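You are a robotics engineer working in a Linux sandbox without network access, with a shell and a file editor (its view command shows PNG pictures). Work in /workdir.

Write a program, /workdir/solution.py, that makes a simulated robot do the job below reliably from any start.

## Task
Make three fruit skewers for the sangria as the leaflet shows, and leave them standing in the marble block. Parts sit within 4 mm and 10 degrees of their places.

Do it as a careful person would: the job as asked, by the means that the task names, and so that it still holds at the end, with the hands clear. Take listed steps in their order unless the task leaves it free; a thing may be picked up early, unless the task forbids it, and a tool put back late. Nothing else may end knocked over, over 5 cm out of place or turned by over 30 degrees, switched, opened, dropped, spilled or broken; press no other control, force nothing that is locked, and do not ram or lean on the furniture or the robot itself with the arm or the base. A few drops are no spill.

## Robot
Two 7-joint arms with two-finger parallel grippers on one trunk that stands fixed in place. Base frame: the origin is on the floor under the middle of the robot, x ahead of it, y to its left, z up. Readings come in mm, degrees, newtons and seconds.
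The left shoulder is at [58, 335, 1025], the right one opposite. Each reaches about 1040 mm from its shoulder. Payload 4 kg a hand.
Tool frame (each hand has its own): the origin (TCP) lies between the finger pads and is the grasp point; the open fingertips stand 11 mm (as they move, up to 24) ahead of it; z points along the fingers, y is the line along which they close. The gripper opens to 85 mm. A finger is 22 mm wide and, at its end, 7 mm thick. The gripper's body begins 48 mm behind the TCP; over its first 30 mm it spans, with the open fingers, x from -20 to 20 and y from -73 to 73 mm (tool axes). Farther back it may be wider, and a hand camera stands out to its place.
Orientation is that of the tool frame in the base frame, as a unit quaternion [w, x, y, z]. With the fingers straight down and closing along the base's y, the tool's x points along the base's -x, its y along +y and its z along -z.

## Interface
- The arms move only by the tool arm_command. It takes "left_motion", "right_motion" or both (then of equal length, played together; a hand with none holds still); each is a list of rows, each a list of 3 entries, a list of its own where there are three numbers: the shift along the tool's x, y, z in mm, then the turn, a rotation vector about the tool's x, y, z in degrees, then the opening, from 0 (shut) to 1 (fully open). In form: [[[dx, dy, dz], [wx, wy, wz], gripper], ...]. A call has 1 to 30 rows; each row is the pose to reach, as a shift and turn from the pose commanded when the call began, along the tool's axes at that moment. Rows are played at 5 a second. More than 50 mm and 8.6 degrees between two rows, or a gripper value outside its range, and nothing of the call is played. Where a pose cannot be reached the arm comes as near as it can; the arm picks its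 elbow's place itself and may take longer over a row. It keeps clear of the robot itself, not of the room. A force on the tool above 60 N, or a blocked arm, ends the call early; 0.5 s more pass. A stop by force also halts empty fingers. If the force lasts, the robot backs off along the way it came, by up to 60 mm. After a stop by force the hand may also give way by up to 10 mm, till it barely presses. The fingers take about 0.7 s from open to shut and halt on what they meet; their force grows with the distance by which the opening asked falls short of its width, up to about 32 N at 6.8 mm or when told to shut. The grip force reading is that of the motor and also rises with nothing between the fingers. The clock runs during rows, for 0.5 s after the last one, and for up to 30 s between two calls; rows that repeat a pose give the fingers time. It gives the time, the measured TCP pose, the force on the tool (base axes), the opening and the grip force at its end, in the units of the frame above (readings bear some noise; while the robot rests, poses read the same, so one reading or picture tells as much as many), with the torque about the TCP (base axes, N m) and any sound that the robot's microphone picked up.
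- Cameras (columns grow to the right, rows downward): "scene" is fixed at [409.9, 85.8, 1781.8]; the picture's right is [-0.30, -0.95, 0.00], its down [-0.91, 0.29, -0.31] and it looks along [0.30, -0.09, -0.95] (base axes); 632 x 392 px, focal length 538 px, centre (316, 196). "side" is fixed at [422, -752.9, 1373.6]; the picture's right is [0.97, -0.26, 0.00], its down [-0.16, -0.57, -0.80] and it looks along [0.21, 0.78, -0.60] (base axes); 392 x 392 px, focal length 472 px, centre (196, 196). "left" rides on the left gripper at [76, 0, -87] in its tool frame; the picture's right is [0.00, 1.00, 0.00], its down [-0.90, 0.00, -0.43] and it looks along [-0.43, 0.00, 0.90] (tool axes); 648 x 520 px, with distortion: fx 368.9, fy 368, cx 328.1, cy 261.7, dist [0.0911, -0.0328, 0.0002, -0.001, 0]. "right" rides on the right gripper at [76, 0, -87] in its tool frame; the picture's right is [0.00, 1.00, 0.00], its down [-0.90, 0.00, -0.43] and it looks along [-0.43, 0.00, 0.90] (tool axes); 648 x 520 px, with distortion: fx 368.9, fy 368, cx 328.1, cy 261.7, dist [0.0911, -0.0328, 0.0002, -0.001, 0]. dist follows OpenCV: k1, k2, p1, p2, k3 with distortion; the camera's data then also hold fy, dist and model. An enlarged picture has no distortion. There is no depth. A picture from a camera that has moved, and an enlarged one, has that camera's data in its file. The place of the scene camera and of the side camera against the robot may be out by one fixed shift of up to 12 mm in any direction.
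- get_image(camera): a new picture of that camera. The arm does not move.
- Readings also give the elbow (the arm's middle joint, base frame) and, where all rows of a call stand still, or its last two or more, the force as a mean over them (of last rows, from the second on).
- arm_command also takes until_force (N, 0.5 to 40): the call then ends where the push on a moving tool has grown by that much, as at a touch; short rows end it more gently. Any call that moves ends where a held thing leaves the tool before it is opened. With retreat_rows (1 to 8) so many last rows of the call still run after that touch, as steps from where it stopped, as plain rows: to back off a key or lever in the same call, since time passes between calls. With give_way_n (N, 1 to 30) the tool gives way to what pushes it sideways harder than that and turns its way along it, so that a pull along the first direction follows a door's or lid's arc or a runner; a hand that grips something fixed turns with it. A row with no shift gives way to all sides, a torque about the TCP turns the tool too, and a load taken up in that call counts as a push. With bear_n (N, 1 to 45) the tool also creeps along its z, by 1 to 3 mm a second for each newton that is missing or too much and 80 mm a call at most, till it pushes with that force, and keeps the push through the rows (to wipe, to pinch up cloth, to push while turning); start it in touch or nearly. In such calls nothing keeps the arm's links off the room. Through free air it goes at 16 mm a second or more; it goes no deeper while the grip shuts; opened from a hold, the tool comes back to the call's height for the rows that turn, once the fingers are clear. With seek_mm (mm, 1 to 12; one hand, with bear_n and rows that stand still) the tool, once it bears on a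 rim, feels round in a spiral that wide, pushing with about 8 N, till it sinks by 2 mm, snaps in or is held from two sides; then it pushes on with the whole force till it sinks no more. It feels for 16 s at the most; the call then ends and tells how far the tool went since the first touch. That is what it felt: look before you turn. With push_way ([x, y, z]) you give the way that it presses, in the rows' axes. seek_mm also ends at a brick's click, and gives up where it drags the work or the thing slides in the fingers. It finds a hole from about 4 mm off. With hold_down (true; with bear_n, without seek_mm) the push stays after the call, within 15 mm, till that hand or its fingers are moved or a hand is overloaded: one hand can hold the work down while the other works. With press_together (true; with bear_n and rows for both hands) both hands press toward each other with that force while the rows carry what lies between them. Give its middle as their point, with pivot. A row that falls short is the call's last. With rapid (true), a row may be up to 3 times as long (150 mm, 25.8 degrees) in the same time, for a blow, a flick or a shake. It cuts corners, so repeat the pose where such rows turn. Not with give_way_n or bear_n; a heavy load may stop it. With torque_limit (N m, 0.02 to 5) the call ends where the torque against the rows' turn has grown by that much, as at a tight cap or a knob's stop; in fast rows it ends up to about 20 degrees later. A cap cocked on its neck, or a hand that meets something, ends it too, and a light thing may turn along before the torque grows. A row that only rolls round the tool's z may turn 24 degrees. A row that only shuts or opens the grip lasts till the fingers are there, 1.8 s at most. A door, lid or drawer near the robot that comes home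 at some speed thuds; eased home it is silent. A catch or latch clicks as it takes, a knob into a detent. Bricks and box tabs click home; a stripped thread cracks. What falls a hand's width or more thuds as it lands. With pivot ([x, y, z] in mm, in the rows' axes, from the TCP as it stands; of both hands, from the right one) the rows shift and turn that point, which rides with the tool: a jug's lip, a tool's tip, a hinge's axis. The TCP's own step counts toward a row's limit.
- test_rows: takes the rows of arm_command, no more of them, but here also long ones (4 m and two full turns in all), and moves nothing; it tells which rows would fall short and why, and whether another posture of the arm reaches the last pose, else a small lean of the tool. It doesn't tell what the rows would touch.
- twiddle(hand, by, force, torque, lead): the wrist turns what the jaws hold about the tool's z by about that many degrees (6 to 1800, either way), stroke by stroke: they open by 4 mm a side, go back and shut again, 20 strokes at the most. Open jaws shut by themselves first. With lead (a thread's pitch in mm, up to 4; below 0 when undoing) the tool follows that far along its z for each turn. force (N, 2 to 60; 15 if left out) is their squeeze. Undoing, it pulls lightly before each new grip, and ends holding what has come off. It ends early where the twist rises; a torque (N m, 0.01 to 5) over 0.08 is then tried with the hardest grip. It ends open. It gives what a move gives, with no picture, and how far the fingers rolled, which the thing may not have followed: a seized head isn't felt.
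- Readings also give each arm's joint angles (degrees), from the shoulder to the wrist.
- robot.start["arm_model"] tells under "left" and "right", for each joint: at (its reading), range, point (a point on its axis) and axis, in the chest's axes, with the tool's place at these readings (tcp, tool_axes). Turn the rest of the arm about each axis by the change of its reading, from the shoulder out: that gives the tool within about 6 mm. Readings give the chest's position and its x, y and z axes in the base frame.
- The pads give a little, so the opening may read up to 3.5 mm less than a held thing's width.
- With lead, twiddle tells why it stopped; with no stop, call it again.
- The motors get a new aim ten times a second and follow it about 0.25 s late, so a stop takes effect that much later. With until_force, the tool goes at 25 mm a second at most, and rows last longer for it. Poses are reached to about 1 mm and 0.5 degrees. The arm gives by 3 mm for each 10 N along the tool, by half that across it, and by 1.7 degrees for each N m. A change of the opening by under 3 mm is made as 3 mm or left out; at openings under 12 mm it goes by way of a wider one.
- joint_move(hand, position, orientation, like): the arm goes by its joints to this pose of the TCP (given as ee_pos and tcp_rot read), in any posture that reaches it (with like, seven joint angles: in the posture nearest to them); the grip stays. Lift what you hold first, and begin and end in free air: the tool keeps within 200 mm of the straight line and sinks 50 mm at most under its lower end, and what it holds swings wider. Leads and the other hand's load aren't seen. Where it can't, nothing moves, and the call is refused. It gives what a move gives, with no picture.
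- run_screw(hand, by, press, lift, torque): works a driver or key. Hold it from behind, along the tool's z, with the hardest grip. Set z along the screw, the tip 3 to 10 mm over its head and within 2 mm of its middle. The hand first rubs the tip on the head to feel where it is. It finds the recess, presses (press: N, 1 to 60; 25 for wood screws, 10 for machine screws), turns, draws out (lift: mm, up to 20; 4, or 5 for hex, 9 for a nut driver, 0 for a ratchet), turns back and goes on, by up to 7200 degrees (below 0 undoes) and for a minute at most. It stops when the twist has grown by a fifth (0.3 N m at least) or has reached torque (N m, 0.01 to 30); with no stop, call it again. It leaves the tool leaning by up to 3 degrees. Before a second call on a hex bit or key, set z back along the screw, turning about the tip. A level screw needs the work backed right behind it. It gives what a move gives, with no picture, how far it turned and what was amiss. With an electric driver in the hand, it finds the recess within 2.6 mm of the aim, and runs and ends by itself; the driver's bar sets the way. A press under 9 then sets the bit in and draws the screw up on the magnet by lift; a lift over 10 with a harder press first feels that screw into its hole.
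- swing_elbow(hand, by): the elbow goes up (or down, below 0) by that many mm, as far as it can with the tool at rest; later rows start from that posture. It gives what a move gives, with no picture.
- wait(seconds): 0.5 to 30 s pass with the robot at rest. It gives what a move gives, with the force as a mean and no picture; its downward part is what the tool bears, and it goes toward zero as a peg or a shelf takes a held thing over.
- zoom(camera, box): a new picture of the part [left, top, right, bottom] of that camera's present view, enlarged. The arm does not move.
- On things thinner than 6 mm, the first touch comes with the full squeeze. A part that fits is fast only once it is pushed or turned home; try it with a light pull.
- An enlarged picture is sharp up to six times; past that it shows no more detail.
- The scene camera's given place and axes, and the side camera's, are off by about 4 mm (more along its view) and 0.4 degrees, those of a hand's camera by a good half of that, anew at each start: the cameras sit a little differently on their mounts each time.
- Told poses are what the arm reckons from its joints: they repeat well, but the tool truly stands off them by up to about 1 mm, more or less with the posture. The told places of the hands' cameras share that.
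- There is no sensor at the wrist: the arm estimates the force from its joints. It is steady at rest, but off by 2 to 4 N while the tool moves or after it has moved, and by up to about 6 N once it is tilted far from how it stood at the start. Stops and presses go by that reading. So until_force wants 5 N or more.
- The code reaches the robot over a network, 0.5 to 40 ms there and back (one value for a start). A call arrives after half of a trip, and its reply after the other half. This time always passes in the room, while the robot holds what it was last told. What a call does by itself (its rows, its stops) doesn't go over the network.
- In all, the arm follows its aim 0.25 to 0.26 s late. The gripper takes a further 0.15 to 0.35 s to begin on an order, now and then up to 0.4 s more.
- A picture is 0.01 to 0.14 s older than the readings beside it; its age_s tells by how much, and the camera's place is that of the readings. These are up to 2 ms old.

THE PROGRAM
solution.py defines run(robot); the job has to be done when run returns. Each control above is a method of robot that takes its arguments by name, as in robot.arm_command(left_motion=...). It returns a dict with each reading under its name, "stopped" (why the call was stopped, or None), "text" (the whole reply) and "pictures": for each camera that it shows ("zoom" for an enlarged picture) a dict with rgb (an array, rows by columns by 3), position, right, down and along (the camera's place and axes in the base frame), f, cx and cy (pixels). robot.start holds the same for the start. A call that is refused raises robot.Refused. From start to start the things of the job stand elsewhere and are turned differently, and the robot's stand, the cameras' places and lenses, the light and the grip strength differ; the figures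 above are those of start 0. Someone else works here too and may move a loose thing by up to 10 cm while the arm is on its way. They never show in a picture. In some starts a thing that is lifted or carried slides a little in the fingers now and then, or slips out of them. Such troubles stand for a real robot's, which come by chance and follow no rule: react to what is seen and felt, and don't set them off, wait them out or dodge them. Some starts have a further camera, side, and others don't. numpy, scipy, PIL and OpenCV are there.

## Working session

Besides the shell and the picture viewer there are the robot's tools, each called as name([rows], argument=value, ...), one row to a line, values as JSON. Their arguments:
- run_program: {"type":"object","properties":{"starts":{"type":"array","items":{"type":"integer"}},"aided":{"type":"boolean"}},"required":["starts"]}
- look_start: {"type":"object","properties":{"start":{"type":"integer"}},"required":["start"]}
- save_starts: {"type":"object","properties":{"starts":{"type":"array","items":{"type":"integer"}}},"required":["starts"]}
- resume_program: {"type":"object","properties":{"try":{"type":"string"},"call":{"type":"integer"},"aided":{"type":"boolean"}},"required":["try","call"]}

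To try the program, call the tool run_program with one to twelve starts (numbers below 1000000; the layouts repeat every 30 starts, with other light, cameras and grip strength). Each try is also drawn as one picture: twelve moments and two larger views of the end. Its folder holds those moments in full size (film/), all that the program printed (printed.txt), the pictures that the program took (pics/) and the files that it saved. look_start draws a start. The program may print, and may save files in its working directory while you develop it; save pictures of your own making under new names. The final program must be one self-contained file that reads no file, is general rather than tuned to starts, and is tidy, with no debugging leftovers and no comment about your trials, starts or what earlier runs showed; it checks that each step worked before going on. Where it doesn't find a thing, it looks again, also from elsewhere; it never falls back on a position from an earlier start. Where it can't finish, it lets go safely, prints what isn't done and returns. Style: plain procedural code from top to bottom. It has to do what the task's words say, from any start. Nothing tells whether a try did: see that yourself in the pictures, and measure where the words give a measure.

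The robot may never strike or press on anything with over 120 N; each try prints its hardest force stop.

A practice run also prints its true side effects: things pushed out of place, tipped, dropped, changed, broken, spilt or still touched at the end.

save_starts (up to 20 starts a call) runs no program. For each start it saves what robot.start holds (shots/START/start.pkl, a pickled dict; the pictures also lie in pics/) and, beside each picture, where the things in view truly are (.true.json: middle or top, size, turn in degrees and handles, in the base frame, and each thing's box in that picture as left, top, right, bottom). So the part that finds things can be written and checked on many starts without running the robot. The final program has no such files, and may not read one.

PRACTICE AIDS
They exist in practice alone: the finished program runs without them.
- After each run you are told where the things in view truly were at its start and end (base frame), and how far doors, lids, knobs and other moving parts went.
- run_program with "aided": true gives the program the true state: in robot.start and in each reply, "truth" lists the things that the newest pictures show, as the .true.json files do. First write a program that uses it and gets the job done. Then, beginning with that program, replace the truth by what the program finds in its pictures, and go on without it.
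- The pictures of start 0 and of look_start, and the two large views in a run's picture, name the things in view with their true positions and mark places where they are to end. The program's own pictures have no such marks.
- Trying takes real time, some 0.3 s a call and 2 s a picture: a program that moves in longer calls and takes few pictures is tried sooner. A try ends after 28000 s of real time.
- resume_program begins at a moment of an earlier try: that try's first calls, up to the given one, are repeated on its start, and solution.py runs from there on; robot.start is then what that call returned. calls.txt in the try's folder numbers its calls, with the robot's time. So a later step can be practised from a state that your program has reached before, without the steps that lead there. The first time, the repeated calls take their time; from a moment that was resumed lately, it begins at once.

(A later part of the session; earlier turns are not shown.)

```bash
cd /workdir; ls; ls w; wc -l w/main.py; cat mk.sh; sed -n 1,330p w/main.py
```

```text
mk.sh
pics
runs
shots
solution.py
start0
w
col.py
core.py
dbg.py
e1.py
e2.py
e3.py
e4.py
edit1.py
fg.py
g.py
h.py
j.py
jj.py
lg.py
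lib0.py
lib1.py
m0.png
m12.png
m18.png
m6.png
main.py
main_v1.py
main_v2.py
marks.pkl
me.py
me2.py
mk.py
mo.py
mont.py
o.png
o1.png
o2.png
o3.png
p.py
rp.py
s.py
sil.py
sl.py
t1.py
t2.py
t3.py
t4.py
tb.py
tf.py
th.py
tp.py
tq.py
tr.py
ts.py
v.py
x1.py
x2.py
x3.py
1048 w/main.py
cd /workdir; cat w/main.py w/dbg.py > solution.py; python3 -c "
import ast;ast.parse(open('/workdir/solution.py').read())"; python3 -m pyflakes solution.py 2>/dev/null
"""Make three fruit skewers as the leaflet shows and leave them standing in the marble block.

Lengths are in mm and angles in degrees. A hand's attitude is given as a yaw (the heading that it
faces) and a tilt (how far its fingers are raised from straight down toward that heading). Every
fine move is aimed with the camera of the hand that makes it.
"""
from contextlib import suppress
from itertools import product
from types import SimpleNamespace as Record

import cv2
import numpy as np
from scipy.ndimage import gaussian_filter1d, maximum_filter1d
from scipy.spatial.transform import Rotation

UP = np.array([0.0, 0.0, 1.0])
SIDE = {"left": 1, "right": -1}
EASY_POSTURE = [0, 13, 0, 106, 0, 35, 0]
CAMERA_DOWN_TILT = 25.5     # the hand's camera looks straight down
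THREADING_TILT = 40         # the hand's camera looks down the bore of a held fruit
TABLE_TILTS = (-40, 62)     # between these, the fingers are the hand's lowest part

TABLE, BOARD, BLOCK_TOP = 740, 749, 778
MAP_CORNER, MAP_SIZE = np.array([500, -440]), (450, 880)    # maps of the table have one cell per mm
LEAFLET_X, LEAFLET_HALF_WIDTH = 835, 220
BLOCK_LENGTH, BLOCK_WIDTH, SOCKET_PITCH, SOCKET_WIDTH, SOCKET_DEPTH = 236, 72, 78, 17, 20
HANDLE_LENGTH, PIN_LENGTH = 60, 105
BLOCKED = 400               # the cost of a pose in which the hand would touch something

# In the leaflet's order. colour: least hue, most hue, least saturation. levels: the heights between
# which a part is about as wide as it gets. rings: the radius and height of each circle that shows when
# a fruit is seen along its bore. leans: how far from upright a fruit can come to rest on its side.
# profile: its radius and height from one mouth of the bore round to the other.
PARTS = {
    "skewer": Record(width=16, height=16, colour=(33, 46, 0.25), levels=(1, 15)),
    "orange": Record(width=54, height=12, colour=(12, 35, 0.2), levels=(3, 11),
                     rings=[(3.5, 1), (6.25, 12), (21.6, 12)], leans=()),
    "melon": Record(width=31, height=25, colour=(62, 150, 0.16), levels=(9, 16),
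                    rings=[(3.5, 1), (4.15, 25), (8.95, 25), (14.75, 13)], leans=(71, 84),
                    profile=[(4.4, 0), (9, 0), (12.9, 4), (14.9, 8.5), (15.4, 12.5), (14.9, 16.5), (12.9, 21),
                             (9, 25), (4.4, 25)]),
    "lemon": Record(width=44, height=12, colour=(45, 62, 0.3), levels=(3, 11),
                    rings=[(3.5, 1), (5.1, 12), (17.4, 12)], leans=()),
    "strawberry": Record(width=34, height=31, colour=(-25, 15, 0.3), levels=(8, 16),
                         rings=[(3.5, 1), (4.7, 31), (6.7, 31), (16.1, 11)], leans=(110,),
                         profile=[(4.7, 0), (12.5, 0), (15.6, 4), (16.6, 9), (15.9, 15), (13.6, 22), (10.5, 27.5),
                                  (6.7, 31), (4.7, 31)]),
}


class Setback(Exception):
    """A step did not go as it should."""


# ---------------------------------------------------------------- geometry

def heading(yaw):
    return np.array([np.cos(np.radians(yaw)), np.sin(np.radians(yaw)), 0.0])


def attitude(yaw, tilt):
    """The tool's axes as the columns of a matrix."""
    cos, sin = np.cos(np.radians(tilt)), np.sin(np.radians(tilt))
    return np.column_stack([cos * heading(yaw) + sin * UP, heading(yaw - 90), sin * heading(yaw) - cos * UP])


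def turned(points, yaw):
    return np.asarray(points, float) @ np.array([heading(yaw), heading(yaw + 90), UP])


def unwrapped(hand, yaw):
    """The same yaw, within the range that this hand's wrist turns through."""
    low = -180 - 20 * SIDE[hand]
    return (yaw - low) % 360 + low


def apart(a, b):
    return np.hypot(a[0] - b[0], a[1] - b[1])


def rectangle(length, width):
    return np.array([[1, 1, 0], [-1, 1, 0], [-1, -1, 0], [1, -1, 0], [1, 1, 0]]) * [length / 2, width / 2, 0]


def circle(radius, count=24):
    return radius * np.array([heading(360 * k / count) for k in range(count + 1)])


def pieces(corners, length):
    """A chain of corners, cut into straight pieces of about that length."""
    parts = []
    for a, b in zip(corners, corners[1:]):
        points = np.linspace(a, b, max(1, round(np.linalg.norm(np.subtract(b, a)) / length)) + 1)
        parts.append(np.stack([points[:-1], points[1:]], 1))
    return np.concatenate(parts)


def fingertip(opening):
    """How far the fingertips stand ahead of the TCP."""
    return np.interp(opening, [0, 32, 44, 54, 70, 85], [24, 23.6, 22, 20.4, 16.5, 11])


def stretch(hand, position, angles):
    """How far the wrist is from the shoulder in this pose."""
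    return np.linalg.norm(position - 310 * attitude(*angles)[:, 2] - [58, 335 * SIDE[hand], 1025])


def finger_drop(tilt, opening):
    """How far the fingers reach below the TCP."""
    return fingertip(opening) * np.cos(np.radians(tilt)) + 11 * abs(np.sin(np.radians(tilt)))


def socket(block, index):
    """The middle of a socket's mouth; the first is the leftmost."""
    return block.top + (1 - index) * SOCKET_PITCH * heading(block.yaw + 90)


def seat(job, hand, index, layer):
    """The point on a skewer where its fruit of that layer (from 0) rests."""
    below = sum(part.height for part in list(PARTS.values())[1:layer + 1])
    return socket(job.blocks[hand], index) + (HANDLE_LENGTH - SOCKET_DEPTH + below) * UP


# ---------------------------------------------------------------- moving

def pose(job, hand):
    w, x, y, z = job.reply[hand + "_tcp_rot"]
    return np.array(job.reply[hand + "_ee_pos"], float), Rotation.from_quat([x, y, z, w]).as_matrix()


def yaw_and_tilt(job, hand):
    axes = pose(job, hand)[1]
    yaw, tilt = np.degrees(np.arctan2([axes[0, 1], axes[2, 0]], [-axes[1, 1], -axes[2, 2]]))
    return np.array([unwrapped(hand, yaw), tilt])


def command(job, hand, rows, **options):
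    """Play rows of (shift, turn). Returns whether a force that was asked for ended them."""
    motion = [[list(shift), list(turn), job.opening[hand] / 85] for shift, turn in rows]
    job.reply = job.robot.arm_command(**{hand + "_motion": motion}, **options)
    stopped = job.reply["stopped"]
    if job.load and ("left the tool" in (stopped or "") or job.reply[hand + "_opening"] < job.load.least):
        job.slipped, job.load = job.load, None
        raise Setback(f"the {job.slipped.kind} slipped out of the fingers")
    if stopped and not options:
        raise Setback(stopped)
    return bool(stopped)


def move(job, hand, position, angles=None, step=40, settle=0, **options):
    """Go straight to a position and a (yaw, tilt), by at most step mm a row. Returns whether a touch ended it."""
    job.angles[hand] = angles = job.angles[hand] if angles is None else np.array(angles, float)
    count = 30
    while count >= 30:
        (here, axes), now = pose(job, hand), yaw_and_tilt(job, hand)
        count = int(max(np.linalg.norm(position - here) / step, np.linalg.norm(angles - now) / 7.5)) + 1
        shares = np.minimum(np.arange(1, count + settle + 1)[:30] / count, 1)
        rows = [(share * (position - here) @ axes,
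                 Rotation.from_matrix(axes.T @ attitude(*(now + share * (angles - now)))).as_rotvec(degrees=True))
                for share in shares]
        if command(job, hand, rows, **options):
            return True
        if (np.linalg.norm(here + shares[-1] * (position - here) - pose(job, hand)[0]) > 12
                or np.linalg.norm(now + shares[-1] * (angles - now) - yaw_and_tilt(job, hand)) > 6):
            raise Setback("the arm fell short of a pose")
    return False


def set_opening(job, hand, opening):
    if abs(opening - job.opening[hand]) > 1:
        job.opening[hand] = min(opening, 85)
        command(job, hand, [(np.zeros(3), np.zeros(3))] * 2)


def lower(job, hand, position, expected=None, step=3, force=8):
    """Go down to a position, or till something is met; returns the height that was reached.

    The force reading is noisy, so a touch above the expected height counts only if it comes twice.
    """
    last = None
    for _ in range(6):
        touched = move(job, hand, position, step=step, until_force=force)
        height = pose(job, hand)[0][2]
        if not touched or (expected is not None and height < expected) or (last and last - height < 2):
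            break
        last = height
    return height


# ---------------------------------------------------------------- keeping clear

def cells(points):
    """The (row, column) of the map cell under each point."""
    return np.clip(np.round(np.asarray(points)[..., :2] - MAP_CORNER), 0, np.subtract(MAP_SIZE, 1)).astype(np.int32)


def raise_map(heights, outline, top):
    patch = cv2.fillConvexPoly(np.zeros_like(heights), np.ascontiguousarray(cells(outline)[:, ::-1]), float(top))
    np.maximum(heights, patch, out=heights)


def footprint(thing, margin=0):
    """The outline of a loose thing, or of a skewer's handle."""
    width = PARTS[thing.kind].width + 2 * margin
    if thing.kind == "skewer":
        return thing.at + turned(rectangle(HANDLE_LENGTH + 2 * margin, width), thing.yaw)
    return thing.at + circle(width / 2, 12)


def pin_outline(skewer):
    """Points all round the pin of a lying skewer."""
    corners = rectangle(PIN_LENGTH, 5) + [(HANDLE_LENGTH + PIN_LENGTH) / 2, 0, 0]
    return skewer.at + turned(pieces(corners, 10)[:, 0], skewer.yaw)


def obstacle_maps(job, hand, but=None):
    """Maps of how high things stand on the table, with ever wider margins round them."""
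    heights = job.ground.copy()
    raise_map(heights, rectangle(120, 2 * LEAFLET_HALF_WIDTH) + [LEAFLET_X + 60, 0, 0], TABLE + 80)
    raise_map(heights, rectangle(120, 2 * LEAFLET_HALF_WIDTH) + [LEAFLET_X + 85, 0, 0], TABLE + 300)
    for index, stack in enumerate(job.stacks):
        base = seat(job, hand, index, 0)
        if stack:
            raise_map(heights, base + circle(7), base[2] + PIN_LENGTH)
            raise_map(heights, base + circle(13), base[2])
        for layer, kind in enumerate(stack[1:]):
            raise_map(heights, base + circle(PARTS[kind].width / 2 + 2), seat(job, hand, index, layer + 1)[2])
    for thing in job.things:
        if thing is not but:
            part = PARTS[thing.kind]
            raise_map(heights, footprint(thing), thing.at[2] + (part.width if thing.lean else part.height))
            if thing.kind == "skewer":
                raise_map(heights, pin_outline(thing), thing.at[2] + 11)
    return [cv2.dilate(heights, cv2.getStructuringElement(cv2.MORPH_ELLIPSE, (2 * margin + 1,) * 2))
            for margin in (1, 3, 6, 10)]


def hand_points(opening):
    """Points all over the hand, in its tool frame."""
    y, tip = opening / 2, fingertip(opening)
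    boxes = [((-9, 9), (y, y + 7), (tip - 3, tip)), ((-11, 11), (y, y + 7), (tip - 38, tip - 3)),
             ((-7, 7), (y + 7, y + 12), (tip - 38, tip - 8)), ((-14, 14), (y + 5, y + 29), (tip - 60, tip - 42)),
             ((-20, 20), (0, 68), (-95, -52)), ((-56, 38), (0, 38), (-160, -85)), ((38, 96), (0, 14), (-116, -84)),
             ((-46, 76), (0, 46), (-260, -138))]
    half = np.concatenate([np.stack(np.meshgrid(*[
        np.linspace(low, high, int((high - low) / (5 if box[2][1] > -40 else 14)) + 2) for low, high in box
    ]), -1).reshape(-1, 3) for box in boxes])
    return np.concatenate([half, half * [1, -1, 1]])


def crowding(maps, points, spare=0):
    """A cost for points that are to stay spare mm above everything: 0 if they keep the widest margin."""
    row, column = cells(points).T
    return (BLOCKED, 60, 20, 5, 0)[sum(bool((points[:, 2] > heights[row, column] + spare).all()) for heights in maps)]


def travel(job, hand, position, angles, step=40, settle=0):
    """Go to a pose: straight if that way is free, or else over or round what is in the way."""
    def cost(route):
        poses = np.concatenate([np.linspace(a, b, int(np.linalg.norm((b - a) / [12, 12, 12, 5, 5])) + 2)
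                                for a, b in zip(route, route[1:])])
        costs = [crowding(maps, p[:3] + body @ attitude(*p[3:]).T, 5) for p in poses]
        reach = max(stretch(hand, p[:3], p[3:]) for p in poses)
        return max(costs) + 100 * costs.count(BLOCKED) + 3 * max(0, reach - 728)

    maps = obstacle_maps(job, hand)
    body = np.concatenate([hand_points(job.opening[hand])] + ([job.load.points] if job.load else []))
    start = np.concatenate([pose(job, hand)[0], yaw_and_tilt(job, hand)])
    goal = np.array([*position, unwrapped(hand, angles[0]), angles[1]])
    routes = [[start, goal]]
    if cost(routes[0]):
        for level, rounding in product((850, 900, 960, 1010), (False, True)):
            ends = [np.array([*p[:2], max(p[2], level), *p[3:]]) for p in (start, goal)]
            nearer = [np.array([min(p[0], 580), *p[1:]]) for p in ends if rounding]
            routes.append([ends[0], *nearer, ends[1]])
    last = start
    for point in min(routes, key=cost):
        if not (np.allclose(point, last) or np.allclose(point, goal)):
            move(job, hand, point[:3], point[3:], step)
        last = point
    move(job, hand, goal[:3], goal[3:], step, settle)


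def park(job, hand):
    """Take a hand out of the way, and bring the arm back to its easy posture."""
    position, angles = np.array([560.0, 330 * SIDE[hand], 1000]), (0, CAMERA_DOWN_TILT)
    if np.linalg.norm(pose(job, hand)[0] - position) > 5:
        travel(job, hand, position, angles)
    if np.abs(np.subtract(job.reply[hand + "_joint angles"], EASY_POSTURE)).max() > 40:
        x, y, z, w = Rotation.from_matrix(attitude(*angles)).as_quat()
        with suppress(job.robot.Refused):
            job.reply = job.robot.joint_move(hand=hand, position=list(position), orientation=[w, x, y, z],
                                             like=EASY_POSTURE)


def use(job, hand):
    """Make this hand the only one over the work."""
    if job.hand != hand:
        park(job, job.hand)
        job.hand = hand
        park(job, hand)


# ---------------------------------------------------------------- pictures

def project(pic, points):
    offset = np.asarray(points, float) - pic["position"]
    depth = np.maximum(offset @ pic["along"], 1.0)
    x, y = offset @ pic["right"] / depth, offset @ pic["down"] / depth
    if pic.get("dist") is not None:
        k1, k2, p1, p2, k3 = pic["dist"]
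        r2 = np.minimum(x * x + y * y, 2.0)
        gain = 1 + r2 * (k1 + r2 * (k2 + r2 * k3))
        x, y = (x * gain + 2 * p1 * x * y + p2 * (r2 + 2 * x * x),
                y * gain + 2 * p2 * x * y + p1 * (r2 + 2 * y * y))
    return np.stack([pic["cx"] + pic["f"] * x, pic["cy"] + pic.get("fy", pic["f"]) * y], -1)


def sample(image, pixels, border=cv2.BORDER_CONSTANT):
    grid = pixels.reshape(len(pixels), -1, 2).astype(np.float32)
    values = cv2.remap(image, grid, None, cv2.INTER_LINEAR, borderMode=border)
    return values.reshape(pixels.shape[:-1] + image.shape[2:])


def look(job, hand, at=None, size=None):
    """A calibrated picture from a hand's camera, or a close-up, size mm wide, of the point at."""
    camera, (position, axes) = job.cameras[hand], pose(job, hand)
    if at is None:
        pic = dict(job.robot.get_image(camera=hand)["pictures"][hand])
    else:
```

```bash
cd /workdir; sed -n 330,700p w/main.py
```

```text
    else:
        lens = job.robot.start["pictures"][hand]
        right, down, depth = camera.axes @ ((at - position) @ axes - camera.place)
        half = max(54, size / 2 * lens["f"] / depth) * np.array([1, 0.8])
        middle = np.clip(lens["f"] * np.array([right, down]) / depth + [lens["cx"], lens["cy"]],
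                         half, lens["rgb"].shape[1::-1] - half)
        box = [int(n) for n in (*(middle - half), *(middle + half))]
        pic = dict(job.robot.zoom(camera=hand, box=box)["pictures"]["zoom"])
    pic["position"] = position + axes @ camera.place
    pic["right"], pic["down"], pic["along"] = camera.axes @ axes.T
    pic["rgb"] = cv2.GaussianBlur((pic["rgb"] * camera.gains).astype(np.float32), (0, 0), 0.7)
    pic["log"] = np.log(pic["rgb"] + 8)
    pic["clear"] = np.ones(pic["rgb"].shape[:2], np.float32)
    y, tip = job.reply[hand + "_opening"] / 2 - 0.5, fingertip(job.reply[hand + "_opening"]) + 1
    finger = np.array([[12, y, tip], [-12, y, tip], [12, y + 13, tip], [-20, y - 4, -50], [20, y + 50, -50]])
    for side in (1, -1):
        outline = project(pic, position + finger * [1, side, 1] @ axes.T).astype(np.int32)
        cv2.fillConvexPoly(pic["clear"], cv2.convexHull(outline), 0)
    return pic


def fit_edges(pic, image, model, start, span, strong=0.3):
    """Find the parameters, within span of start, that lay a model's edges on those of a picture.

    model(parameters) gives straight pieces of edge in space. In an image of one channel, the bright
    side is on their left. Returns the parameters and how well the edges show, from 0 to 1.
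    """
    best, span = np.array(start, float), np.array(span, float)
    blur = max(1.0, pic["f"] / 700)
    count = 17 if len(best) > 3 else 35
    steps = np.stack(np.meshgrid(*[np.linspace(-1, 1, count)] * len(best)), -1).reshape(-1, len(best))
    for scale in (1, 1, 0.3, 0.09, 0.03):
        ends = project(pic, model(best))
        along = ends[:, 1] - ends[:, 0]
        normal = along[:, ::-1] * [1, -1] / np.linalg.norm(along, axis=1, keepdims=True)
        nudged = [project(pic, model(best + 0.01 * unit)) - ends for unit in np.eye(len(best))]
        rates = scale * span[:, None] * (np.mean(nudged, axis=2) * normal).sum(2) / 0.01
        reach = np.abs(rates).sum(0)
        offsets = np.arange(-reach.max() - 4 * blur, reach.max() + 4 * blur, 0.25)
        lines = ends[:, :1] + np.linspace(0.05, 0.95, 10)[:, None] * along[:, None]
        pixels = lines[:, None] + offsets[:, None, None] * normal[:, None, None]
        profiles = sample(image, pixels, cv2.BORDER_REPLICATE).mean(2)
        slopes = gaussian_filter1d(profiles, 4 * blur, axis=1, order=1) * 10 * blur
        votes = np.tanh((np.linalg.norm(slopes, axis=2) if slopes.ndim == 3 else np.maximum(slopes, 0)) / strong)
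        scores = sum(np.interp(steps @ rate, offsets, maximum_filter1d(vote, 2 * int(2 * far / count) + 1))
                     for rate, vote, far in zip(rates.T, votes, reach)) / len(votes)
        tried = best + scale * span * steps
        scores[(np.abs(tried - start) > 1.2 * span).any(1)] = 0
        best = tried[np.argmax(scores - 1e-3 * (steps ** 2).sum(1))]
    return best, scores.max()


def told_camera(job, hand):
    """A hand's camera in its tool frame, as the robot tells it at the start."""
    pic, (position, axes) = job.robot.start["pictures"][hand], pose(job, hand)
    view = np.array([pic["right"], pic["down"], pic["along"]])
    return Record(place=(pic["position"] - position) @ axes, axes=view @ axes, gains=np.ones(3), calibrated=False)


def calibrate(job, hand, pic):
    """Find how the camera sits on its mount from the open fingers, and its white from the board below."""
    camera, (position, axes) = job.cameras[hand], pose(job, hand)
    y = job.reply[hand + "_opening"] / 2
    finger = np.concatenate([pieces([[11, y + 6.5, 5], [11, y + 6.5, -5]], 5),
                             pieces([[9, y + 1, 11], [9, y + 6, 11]], 2.5),
                             pieces([[-6, y - 0.1, 11], [6, y - 0.1, 11]], 6),
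                             pieces([[-11, y + 0.1, -22], [-11, y + 0.1, 2]], 8)])
    edges = position + np.concatenate([finger, finger[:, ::-1] * [1, -1, 1]]) @ axes.T
    view = camera.axes @ axes.T
    error, quality = fit_edges(pic, pic["log"][..., 0], lambda shift: edges - shift @ view, (0, 0, 0), (7, 7, 12))
    if quality < 0.6:
        raise Setback(f"the {hand} camera does not show the fingers well")
    pixels = pic["rgb"].reshape(-1, 3)
    white = np.median(pixels[pixels.min(1) >= np.percentile(pixels.min(1), 88)], axis=0)
    camera.place, camera.gains, camera.calibrated = camera.place + error @ camera.axes, white.mean() / white, True


# ---------------------------------------------------------------- finding things

def top_view(pic, heights):
    """The picture as a map of the table, for things at these heights; black where it is hidden or too slantwise."""
    x, y = np.indices(MAP_SIZE) + MAP_CORNER[:, None, None]
    pixels = project(pic, np.stack([x, y, np.broadcast_to(heights, MAP_SIZE)], -1))
    near = apart((x, y), pic["position"]) < 110 + 0.8 * (pic["position"][2] - TABLE)
    return sample(pic["rgb"] * pic["clear"][..., None], pixels) * near[..., None]


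def white_mask(rgb):
    _, saturation, value = cv2.split(cv2.cvtColor(rgb, cv2.COLOR_RGB2HSV))
    return (saturation < 0.2) & (value > 0.25 * np.percentile(value, 99))


def colour_mask(rgb, kind, on_white=False):
    hue, saturation, value = cv2.split(cv2.cvtColor(rgb, cv2.COLOR_RGB2HSV))
    low, high, least = PARTS[kind].colour
    mask = ((hue - low) % 360 < high - low) & (saturation > least) & (value > 12)
    if kind == "orange" and mask.any():     # the table has the same hue, but is duller and darker
        chroma = saturation * value
        mask &= on_white | (saturation > 0.78) | (chroma > 1.7 * np.median(chroma[mask]))
    return mask


def match_shape(mask, outline, yaws, least):
    """Where in a map's mask this outline is filled and has a free rim: (score, place, yaw), best first."""
    size = int(np.linalg.norm(outline, axis=1).max()) + 6
    best, best_yaw = np.zeros(MAP_SIZE, np.float32), np.zeros(MAP_SIZE)
    for yaw in yaws:
        corners = np.round(16 * (turned(outline, yaw)[:, 1::-1] + size)).astype(np.int32)
        inside = cv2.fillConvexPoly(np.zeros((2 * size + 1,) * 2, np.float32), corners, 1, shift=4)
        rim = cv2.dilate(inside, cv2.getStructuringElement(cv2.MORPH_ELLIPSE, (11, 11))) - inside
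        kernel = inside / inside.sum() - rim / rim.sum()
        score = cv2.filter2D(mask.astype(np.float32), -1, kernel, borderType=cv2.BORDER_CONSTANT)
        best_yaw[score > best] = yaw
        best = np.maximum(best, score)
    found = []
    while best.max() > least and len(found) < 8:
        cell = np.unravel_index(best.argmax(), MAP_SIZE)
        found.append((best[cell], np.append(MAP_CORNER + cell, 0.0), best_yaw[cell]))
        taken = cells(found[-1][1] + 1.6 * turned(outline, best_yaw[cell]))
        cv2.fillConvexPoly(best, np.ascontiguousarray(taken[:, ::-1]), 0)
    return found


def fit_block(pic, block):
    """The block as this picture shows it, given about where it is; None if it is not there."""
    outline = pieces(rectangle(BLOCK_WIDTH, BLOCK_LENGTH), 24)
    outward = turned((outline[:, 1] - outline[:, 0]), block.yaw - 90)
    facing = ((pic["position"] - block.top - turned(outline[:, 0], block.yaw)) * outward).sum(1) > 0
    outline[facing, :, 2] = TABLE - BLOCK_TOP       # a side that shows is outlined by its foot
    mouth = pieces(rectangle(SOCKET_WIDTH, SOCKET_WIDTH)[::-1], 8.5)
    edges = np.concatenate([outline] + [mouth + [0, k * SOCKET_PITCH, -0.5] for k in (1, 0, -1)])
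    found, quality = fit_edges(pic, pic["log"][..., 2], lambda p: p[:3] + turned(edges, p[3]),
                               (*block.top, block.yaw), (10, 10, 8, 3))
    return Record(top=found[:3], yaw=found[3]) if quality > 0.35 else None


def find_block(pic):
    mask = white_mask(top_view(pic, BLOCK_TOP))
    for _, place, yaw in match_shape(mask, rectangle(BLOCK_WIDTH + 2, BLOCK_LENGTH), range(-60, 61, 3), 0.4):
        block = fit_block(pic, Record(top=place + BLOCK_TOP * UP, yaw=yaw))
        if block and block.top[0] < LEAFLET_X:
            return block
    return None


def find_board(pic):
    """The corners of the board below the camera."""
    mask = white_mask(top_view(pic, BOARD)).astype(np.uint8)
    mask[LEAFLET_X - MAP_CORNER[0] - 5:] = 0
    mask = cv2.morphologyEx(mask, cv2.MORPH_OPEN, np.ones((7, 7), np.uint8))
    outlines = cv2.findContours(mask, cv2.RETR_EXTERNAL, cv2.CHAIN_APPROX_SIMPLE)[0]
    if not outlines:
        raise Setback("no board is seen")
    return cv2.boxPoints(cv2.minAreaRect(max(outlines, key=cv2.contourArea)))[:, ::-1] + MAP_CORNER


def pin_direction(view, place, yaw):
    """The heading of the pin that leaves a handle lying along yaw; None if it has none."""
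    turns = np.tile(np.arange(-8, 8.1, 0.5), 2)
    yaws = yaw + turns + np.repeat([0, 180], len(turns) // 2)
    lines = np.array([place + np.arange(34, 120, 2)[:, None] * heading(turn) for turn in yaws])
    odds = np.where(view.any(axis=2), colour_mask(view, "skewer"), 0.3).astype(np.float32)
    scores = sample(cv2.GaussianBlur(odds, (0, 0), 1.5), (lines[..., :2] - MAP_CORNER)[..., ::-1]).mean(1)
    scores -= 0.002 * np.abs(turns)
    return yaws[scores.argmax()] if scores.max() > 0.25 else None


def behind_stack(job, hand, pic, point):
    """Whether the camera sees this point through or close by a skewer that stands in the block."""
    heights = np.arange(BLOCK_TOP + 5, BLOCK_TOP + 135, 5)
    ray = point + np.outer((heights - point[2]) / (pic["position"][2] - point[2]), pic["position"] - point)
    return any(stack and apart(ray.T, socket(job.blocks[hand], index)).min() < 20
               for index, stack in enumerate(job.stacks))


def detect(job, hand, pic):
    """The loose things that a picture shows, wholly or in part."""
    matches = []
    for kind, part in PARTS.items():
        mask = np.all([colour_mask(top_view(pic, job.ground + level), kind, job.ground > TABLE)
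                       for level in part.levels], axis=0)
        if kind == "skewer":
            view = top_view(pic, job.ground + part.height / 2)
            handles = match_shape(mask, rectangle(HANDLE_LENGTH, part.width), range(0, 180, 5), 0.5)
            matches += [(score, kind, place, pin_direction(view, place, yaw)) for score, place, yaw in handles]
        else:
            mask = cv2.morphologyEx(mask.astype(np.uint8), cv2.MORPH_CLOSE, np.ones((5, 5), np.uint8))
            discs = match_shape(mask, circle(part.width / 2 - 1), [0], 0.45)
            matches += [(score, kind, place, yaw) for score, place, yaw in discs]
    found = []
    for _, kind, place, yaw in sorted(matches, key=lambda match: -match[0]):
        place[2] = job.ground[tuple(cells(place))]
        on_leaflet = place[0] > LEAFLET_X - 10 and abs(place[1]) < LEAFLET_HALF_WIDTH + 60
        taken = any(apart(place, other.at) < PARTS[other.kind].width / 2 + 4 for other in found)
        if yaw is not None and not (on_leaflet or taken or behind_stack(job, hand, pic, place)):
            found.append(Record(kind=kind, at=place, yaw=yaw, lean=0))
    return found


def scan(job, hand, pic):
    """Bring the list of loose things up to date with what this picture shows."""
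    def in_view(thing):
        return seen[tuple(cells(footprint(thing, 2)).T)].mean() > 0.9 and not behind_stack(job, hand, pic, thing.at)

    def among(thing, others, distance):
        return any(other.kind == thing.kind and apart(other.at, thing.at) < distance for other in others)

    seen = np.all([top_view(pic, job.ground + level).any(axis=2) for level in (1, 15)], axis=0)
    found = detect(job, hand, pic)
    plain = [thing for thing in found if in_view(thing)]
    things = plain + [thing for thing in job.things if not in_view(thing) and not among(thing, plain, 25)]
    job.things = things + [thing for thing in found if not among(thing, things, 35)]


def view_from(job, hand, position):
    """A picture of the table, taken straight down."""
    travel(job, hand, np.array(position, float), (0, CAMERA_DOWN_TILT), settle=2)
    return look(job, hand)


def survey(job, shift):
    """Look over the whole table with both hands: the boards, the block and all loose things."""
    sides, middles, fronts, ground = [], [], [], np.full(MAP_SIZE, TABLE, np.float32)
    for hand, side in SIDE.items():
        use(job, hand)
        set_opening(job, hand, 85)
        pic = view_from(job, hand, (630 + shift, 275 * side, 1000))
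        if not job.cameras[hand].calibrated:
            calibrate(job, hand, pic)
            pic = look(job, hand)
        sides.append((hand, pic))
        raise_map(ground, find_board(pic), BOARD)
        fronts.append((hand, view_from(job, hand, (560 + shift, 170 * side, 1000))))
        middles.append((hand, view_from(job, hand, (640 + shift, 0, 960))))
        block = find_block(middles[-1][1])
        if not block:
            raise Setback("the block is not seen")
        job.blocks[hand] = block
        raise_map(ground, block.top + turned(rectangle(BLOCK_WIDTH, BLOCK_LENGTH), block.yaw), BLOCK_TOP)
    job.ground, job.things = ground, []
    for hand, pic in fronts + middles + sides:
        scan(job, hand, pic)


def fit_handle(pic, foot, yaw, span, sunk=False):
    """The foot of an upright handle that is seen from behind and above; None if it doesn't show."""
    half, top = PARTS["skewer"].width / 2 - 0.2, HANDLE_LENGTH - 0.2
    side = [pieces([[0, -half, top], [6, -half, top]], 6), pieces([[half, 1 - half, top], [half, -3.8, top]], 1)]
    if not sunk:
        side.append(pieces([[-half, 0, 0.2], [-half, 2 - half, 0.2]], 2))
        side.append(pieces([[-half, -half, 3], [-half, -half, 15]], 6))
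    edges = np.concatenate(side + [part[:, ::-1] * [1, -1, 1] for part in side])
    hue, saturation, _ = cv2.split(cv2.cvtColor(pic["rgb"], cv2.COLOR_RGB2HSV))
    bamboo = np.interp(hue, [28, 35, 50, 60], [0, 1, 1, 0]) * np.interp(saturation, [0.25, 0.42], [0, 1])
    shift, quality = fit_edges(pic, bamboo, lambda shift: foot + turned(edges + shift, yaw), (0, 0, 0), span, 0.7)
    return foot + turned(shift, yaw) if quality > 0.4 else None


def fit_pin(pic, tip, yaw):
    """The tip of a standing pin that is seen from behind and above; None if it doesn't show."""
    side = pieces([[1.1, 0, 0], [0.95, 0.55, 0], [0.4, 1, 0], [0.7, 2.4, -10], [0, 2.5, -15], [0, 2.5, -30]], 4)
    edges = np.concatenate([side, side * [1, -1, 1]])
    fits = [fit_edges(pic, pic["log"], lambda shift: tip + turned(edges + [*shift, 0], yaw), (ahead, 0), (3, 11))
            for ahead in (-10, -5, 0, 5, 10)]
    shift, quality = max(fits, key=lambda fit: fit[1])
    return tip + turned([*shift, 0], yaw) if quality > 0.72 else None


def find_tip(pic, near, radius):
    """The tip of a pin in a fruit's shade, which shows as a dark dot; None if there is none within radius of near."""
    offsets = np.moveaxis(np.mgrid[-radius - 2:radius + 2:0.1, -radius - 2:radius + 2:0.1], 0, -1)
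    places = near + np.pad(offsets, ((0, 0), (0, 0), (0, 1)))
    view = cv2.GaussianBlur(sample(pic["log"][..., 0], project(pic, places), cv2.BORDER_REPLICATE), (0, 0), 2)
    rim = np.sort([np.roll(view, np.round(step[:2]).astype(int), (0, 1)) for step in circle(14, 12)[1:]], axis=0)
    core = np.max([np.roll(view, np.round(step[:2]).astype(int), (0, 1)) for step in circle(4, 6)[1:]], axis=0)
    scores = (rim[:6].mean(0) - core) * (np.linalg.norm(offsets, axis=2) < radius)
    return places[np.unravel_index(scores.argmax(), scores.shape)] if scores.max() > 0.15 else None


def fit_bore(pic, kind, foot, span):
    """The lower end of the bore of an upright fruit that is seen from above; None if it doesn't show."""
    edges = np.concatenate([pieces(circle(radius) + height * UP, 99) for radius, height in PARTS[kind].rings])
    found, quality = fit_edges(pic, pic["log"], lambda place: place + edges, foot, span)
    return found if quality > 0.48 else None


def fit_tipped(pic, kind, at):
    """The place of a fruit that lies on its side, the lean of its bore, and the heading of its top."""
    part, fits = PARTS[kind], []
    for lean, yaw in product(part.leans, range(0, 360, 10)):
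        turn = Rotation.from_euler("yz", [lean, yaw], degrees=True)
        rings = [at + 15 * UP + turn.apply(circle(radius, 16) + (height - part.height / 2) * UP)
                 for radius, height in part.profile]
        points = np.concatenate(rings)
        hull = points[cv2.convexHull(project(pic, points).astype(np.float32), returnPoints=False)[:, 0]]
        face = rings[:2] if lean > 105 else rings[-2:] if lean < 75 else []
        edges = np.concatenate([pieces(line, 99) for line in [[*hull, hull[0]], *face]])
        shift, quality = fit_edges(pic, pic["log"], lambda shift: edges + [*shift, 0], (0, 0), (6, 6))
        fits.append((quality, at + [*shift, 0], lean, yaw))
    return max(fits, key=lambda fit: fit[0])[1:]


def examine(job, hand, sought):
    """Look afresh at the things below the hand, and closely at how the sought fruit lies."""
    scan(job, hand, look(job, hand))
    for thing in job.things:
        if thing.kind == sought.kind != "skewer" and apart(thing.at, sought.at) < 12:
            part = PARTS[thing.kind]
            pic = look(job, hand, thing.at + part.height / 2 * UP, 1.2 * part.width + 26)
            foot = fit_bore(pic, thing.kind, thing.at, (8, 8, 6))
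            if foot is not None:
                thing.at[:2] = foot[:2]
            elif part.leans:
                thing.at, thing.lean, thing.yaw = fit_tipped(pic, thing.kind, thing.at)


# ---------------------------------------------------------------- picking up and laying down

def way(cost, yaw, tilt, width, ahead=0, end=None):
    """A way to take a thing: across that width, so far ahead of its middle.

    A thing that cannot be used as it is taken is first laid down again, with the hand at the tilt end.
    """
    return Record(cost=cost, angles=np.array([yaw, tilt], float), width=width, ahead=ahead, end=end)


def ways_for_skewer(job, skewer):
    """By the sides of its handle or, with no room there, by the handle's ends. Those nearest the block go first."""
    width, on_block = PARTS["skewer"].width, job.ground[tuple(cells(pin_outline(skewer)).T)].max() == BLOCK_TOP
    cost = -skewer.at[0] / 5 - 200 * on_block
    ways = [way(cost + abs(tilt + 22), skewer.yaw, tilt, width, 15) for tilt in (-28, -22, -16, -10) if not on_block]
    ways += [way(cost + 100 + abs(tilt - 40) / 4, skewer.yaw + turn, tilt, width, end=tilt)
             for turn in (0, 180) for tilt in (-20, 0, 20, 40, 55)]
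    return ways + [way(cost + 150, skewer.yaw + turn, 40, HANDLE_LENGTH, -12, end=40) for turn in (-90, 90)]


def ways_for_fruit(fruit, side):
    """From any side. One that has tipped over goes first, taken so that the hand can turn it upright."""
    ways, width = [], PARTS[fruit.kind].width
    for yaw in range(-180, 180, 10):
        cost = abs(yaw + 50 * side) / 5 - fruit.at[1] / 20
        if not fruit.lean:
            ways.append(way(cost, yaw, THREADING_TILT, width))
            ways += [way(cost + 150, yaw, tilt, width, end=tilt) for tilt in (0, 20, 60)]
            continue
        ahead, _, up = Rotation.from_euler("yz", [fruit.lean, fruit.yaw - yaw], degrees=True).apply(UP)
        for tilt in (-40, -28, -10, 20, 40, 50, 62):
            needed = tilt + np.degrees(np.arctan2(ahead, up))
            end = np.clip(needed, *TABLE_TILTS)
            left = np.degrees(np.arccos(min(1, np.hypot(ahead, up) * np.cos(np.radians(needed - end)))))
            ways.append(way(cost + 5 * min(left, 30) + abs(tilt - 40) / 10 - 300, yaw, tilt, width, end=end))
    return ways


def grasp_of(thing, hand, taken, spare):
    """The pose in which the pads, opened spare mm wider than a thing, hold it that way just above the ground."""
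    yaw, tilt = taken.angles
    lean, waist = np.radians(max(abs(tilt), 1)), min(8 + PARTS[thing.kind].height / 8, 12)
    pad_middle = (min(waist / np.tan(lean), 22 * np.cos(lean)) - waist * np.tan(lean)) / 2
    ahead = np.copysign(1, tilt) * (fingertip(taken.width) * np.sin(lean) - 11 * np.cos(lean) + pad_middle)
    position = thing.at + (taken.ahead - ahead) * heading(yaw) + (finger_drop(tilt, taken.width) + 1) * UP
    return Record(thing=thing, hand=hand, angles=np.array([unwrapped(hand, yaw), tilt]), position=position,
                  width=taken.width, opening=taken.width + spare, end=taken.end)


def strain(hand, position, angles):
    """How awkward it is for the arm to come down to a pose."""
    reach = stretch(hand, position + 40 * UP, angles)
    crossing = -SIDE[hand] * (position - 310 * attitude(*angles)[:, 2])[1]
    twist = abs(unwrapped(hand, angles[0]) * SIDE[hand] + 15)
    return 0.5 * max(0, reach - 710) ** 2 + 2 * max(0, 380 - reach) + 0.3 * max(0, crossing) + 4 * max(0, twist - 145)
```

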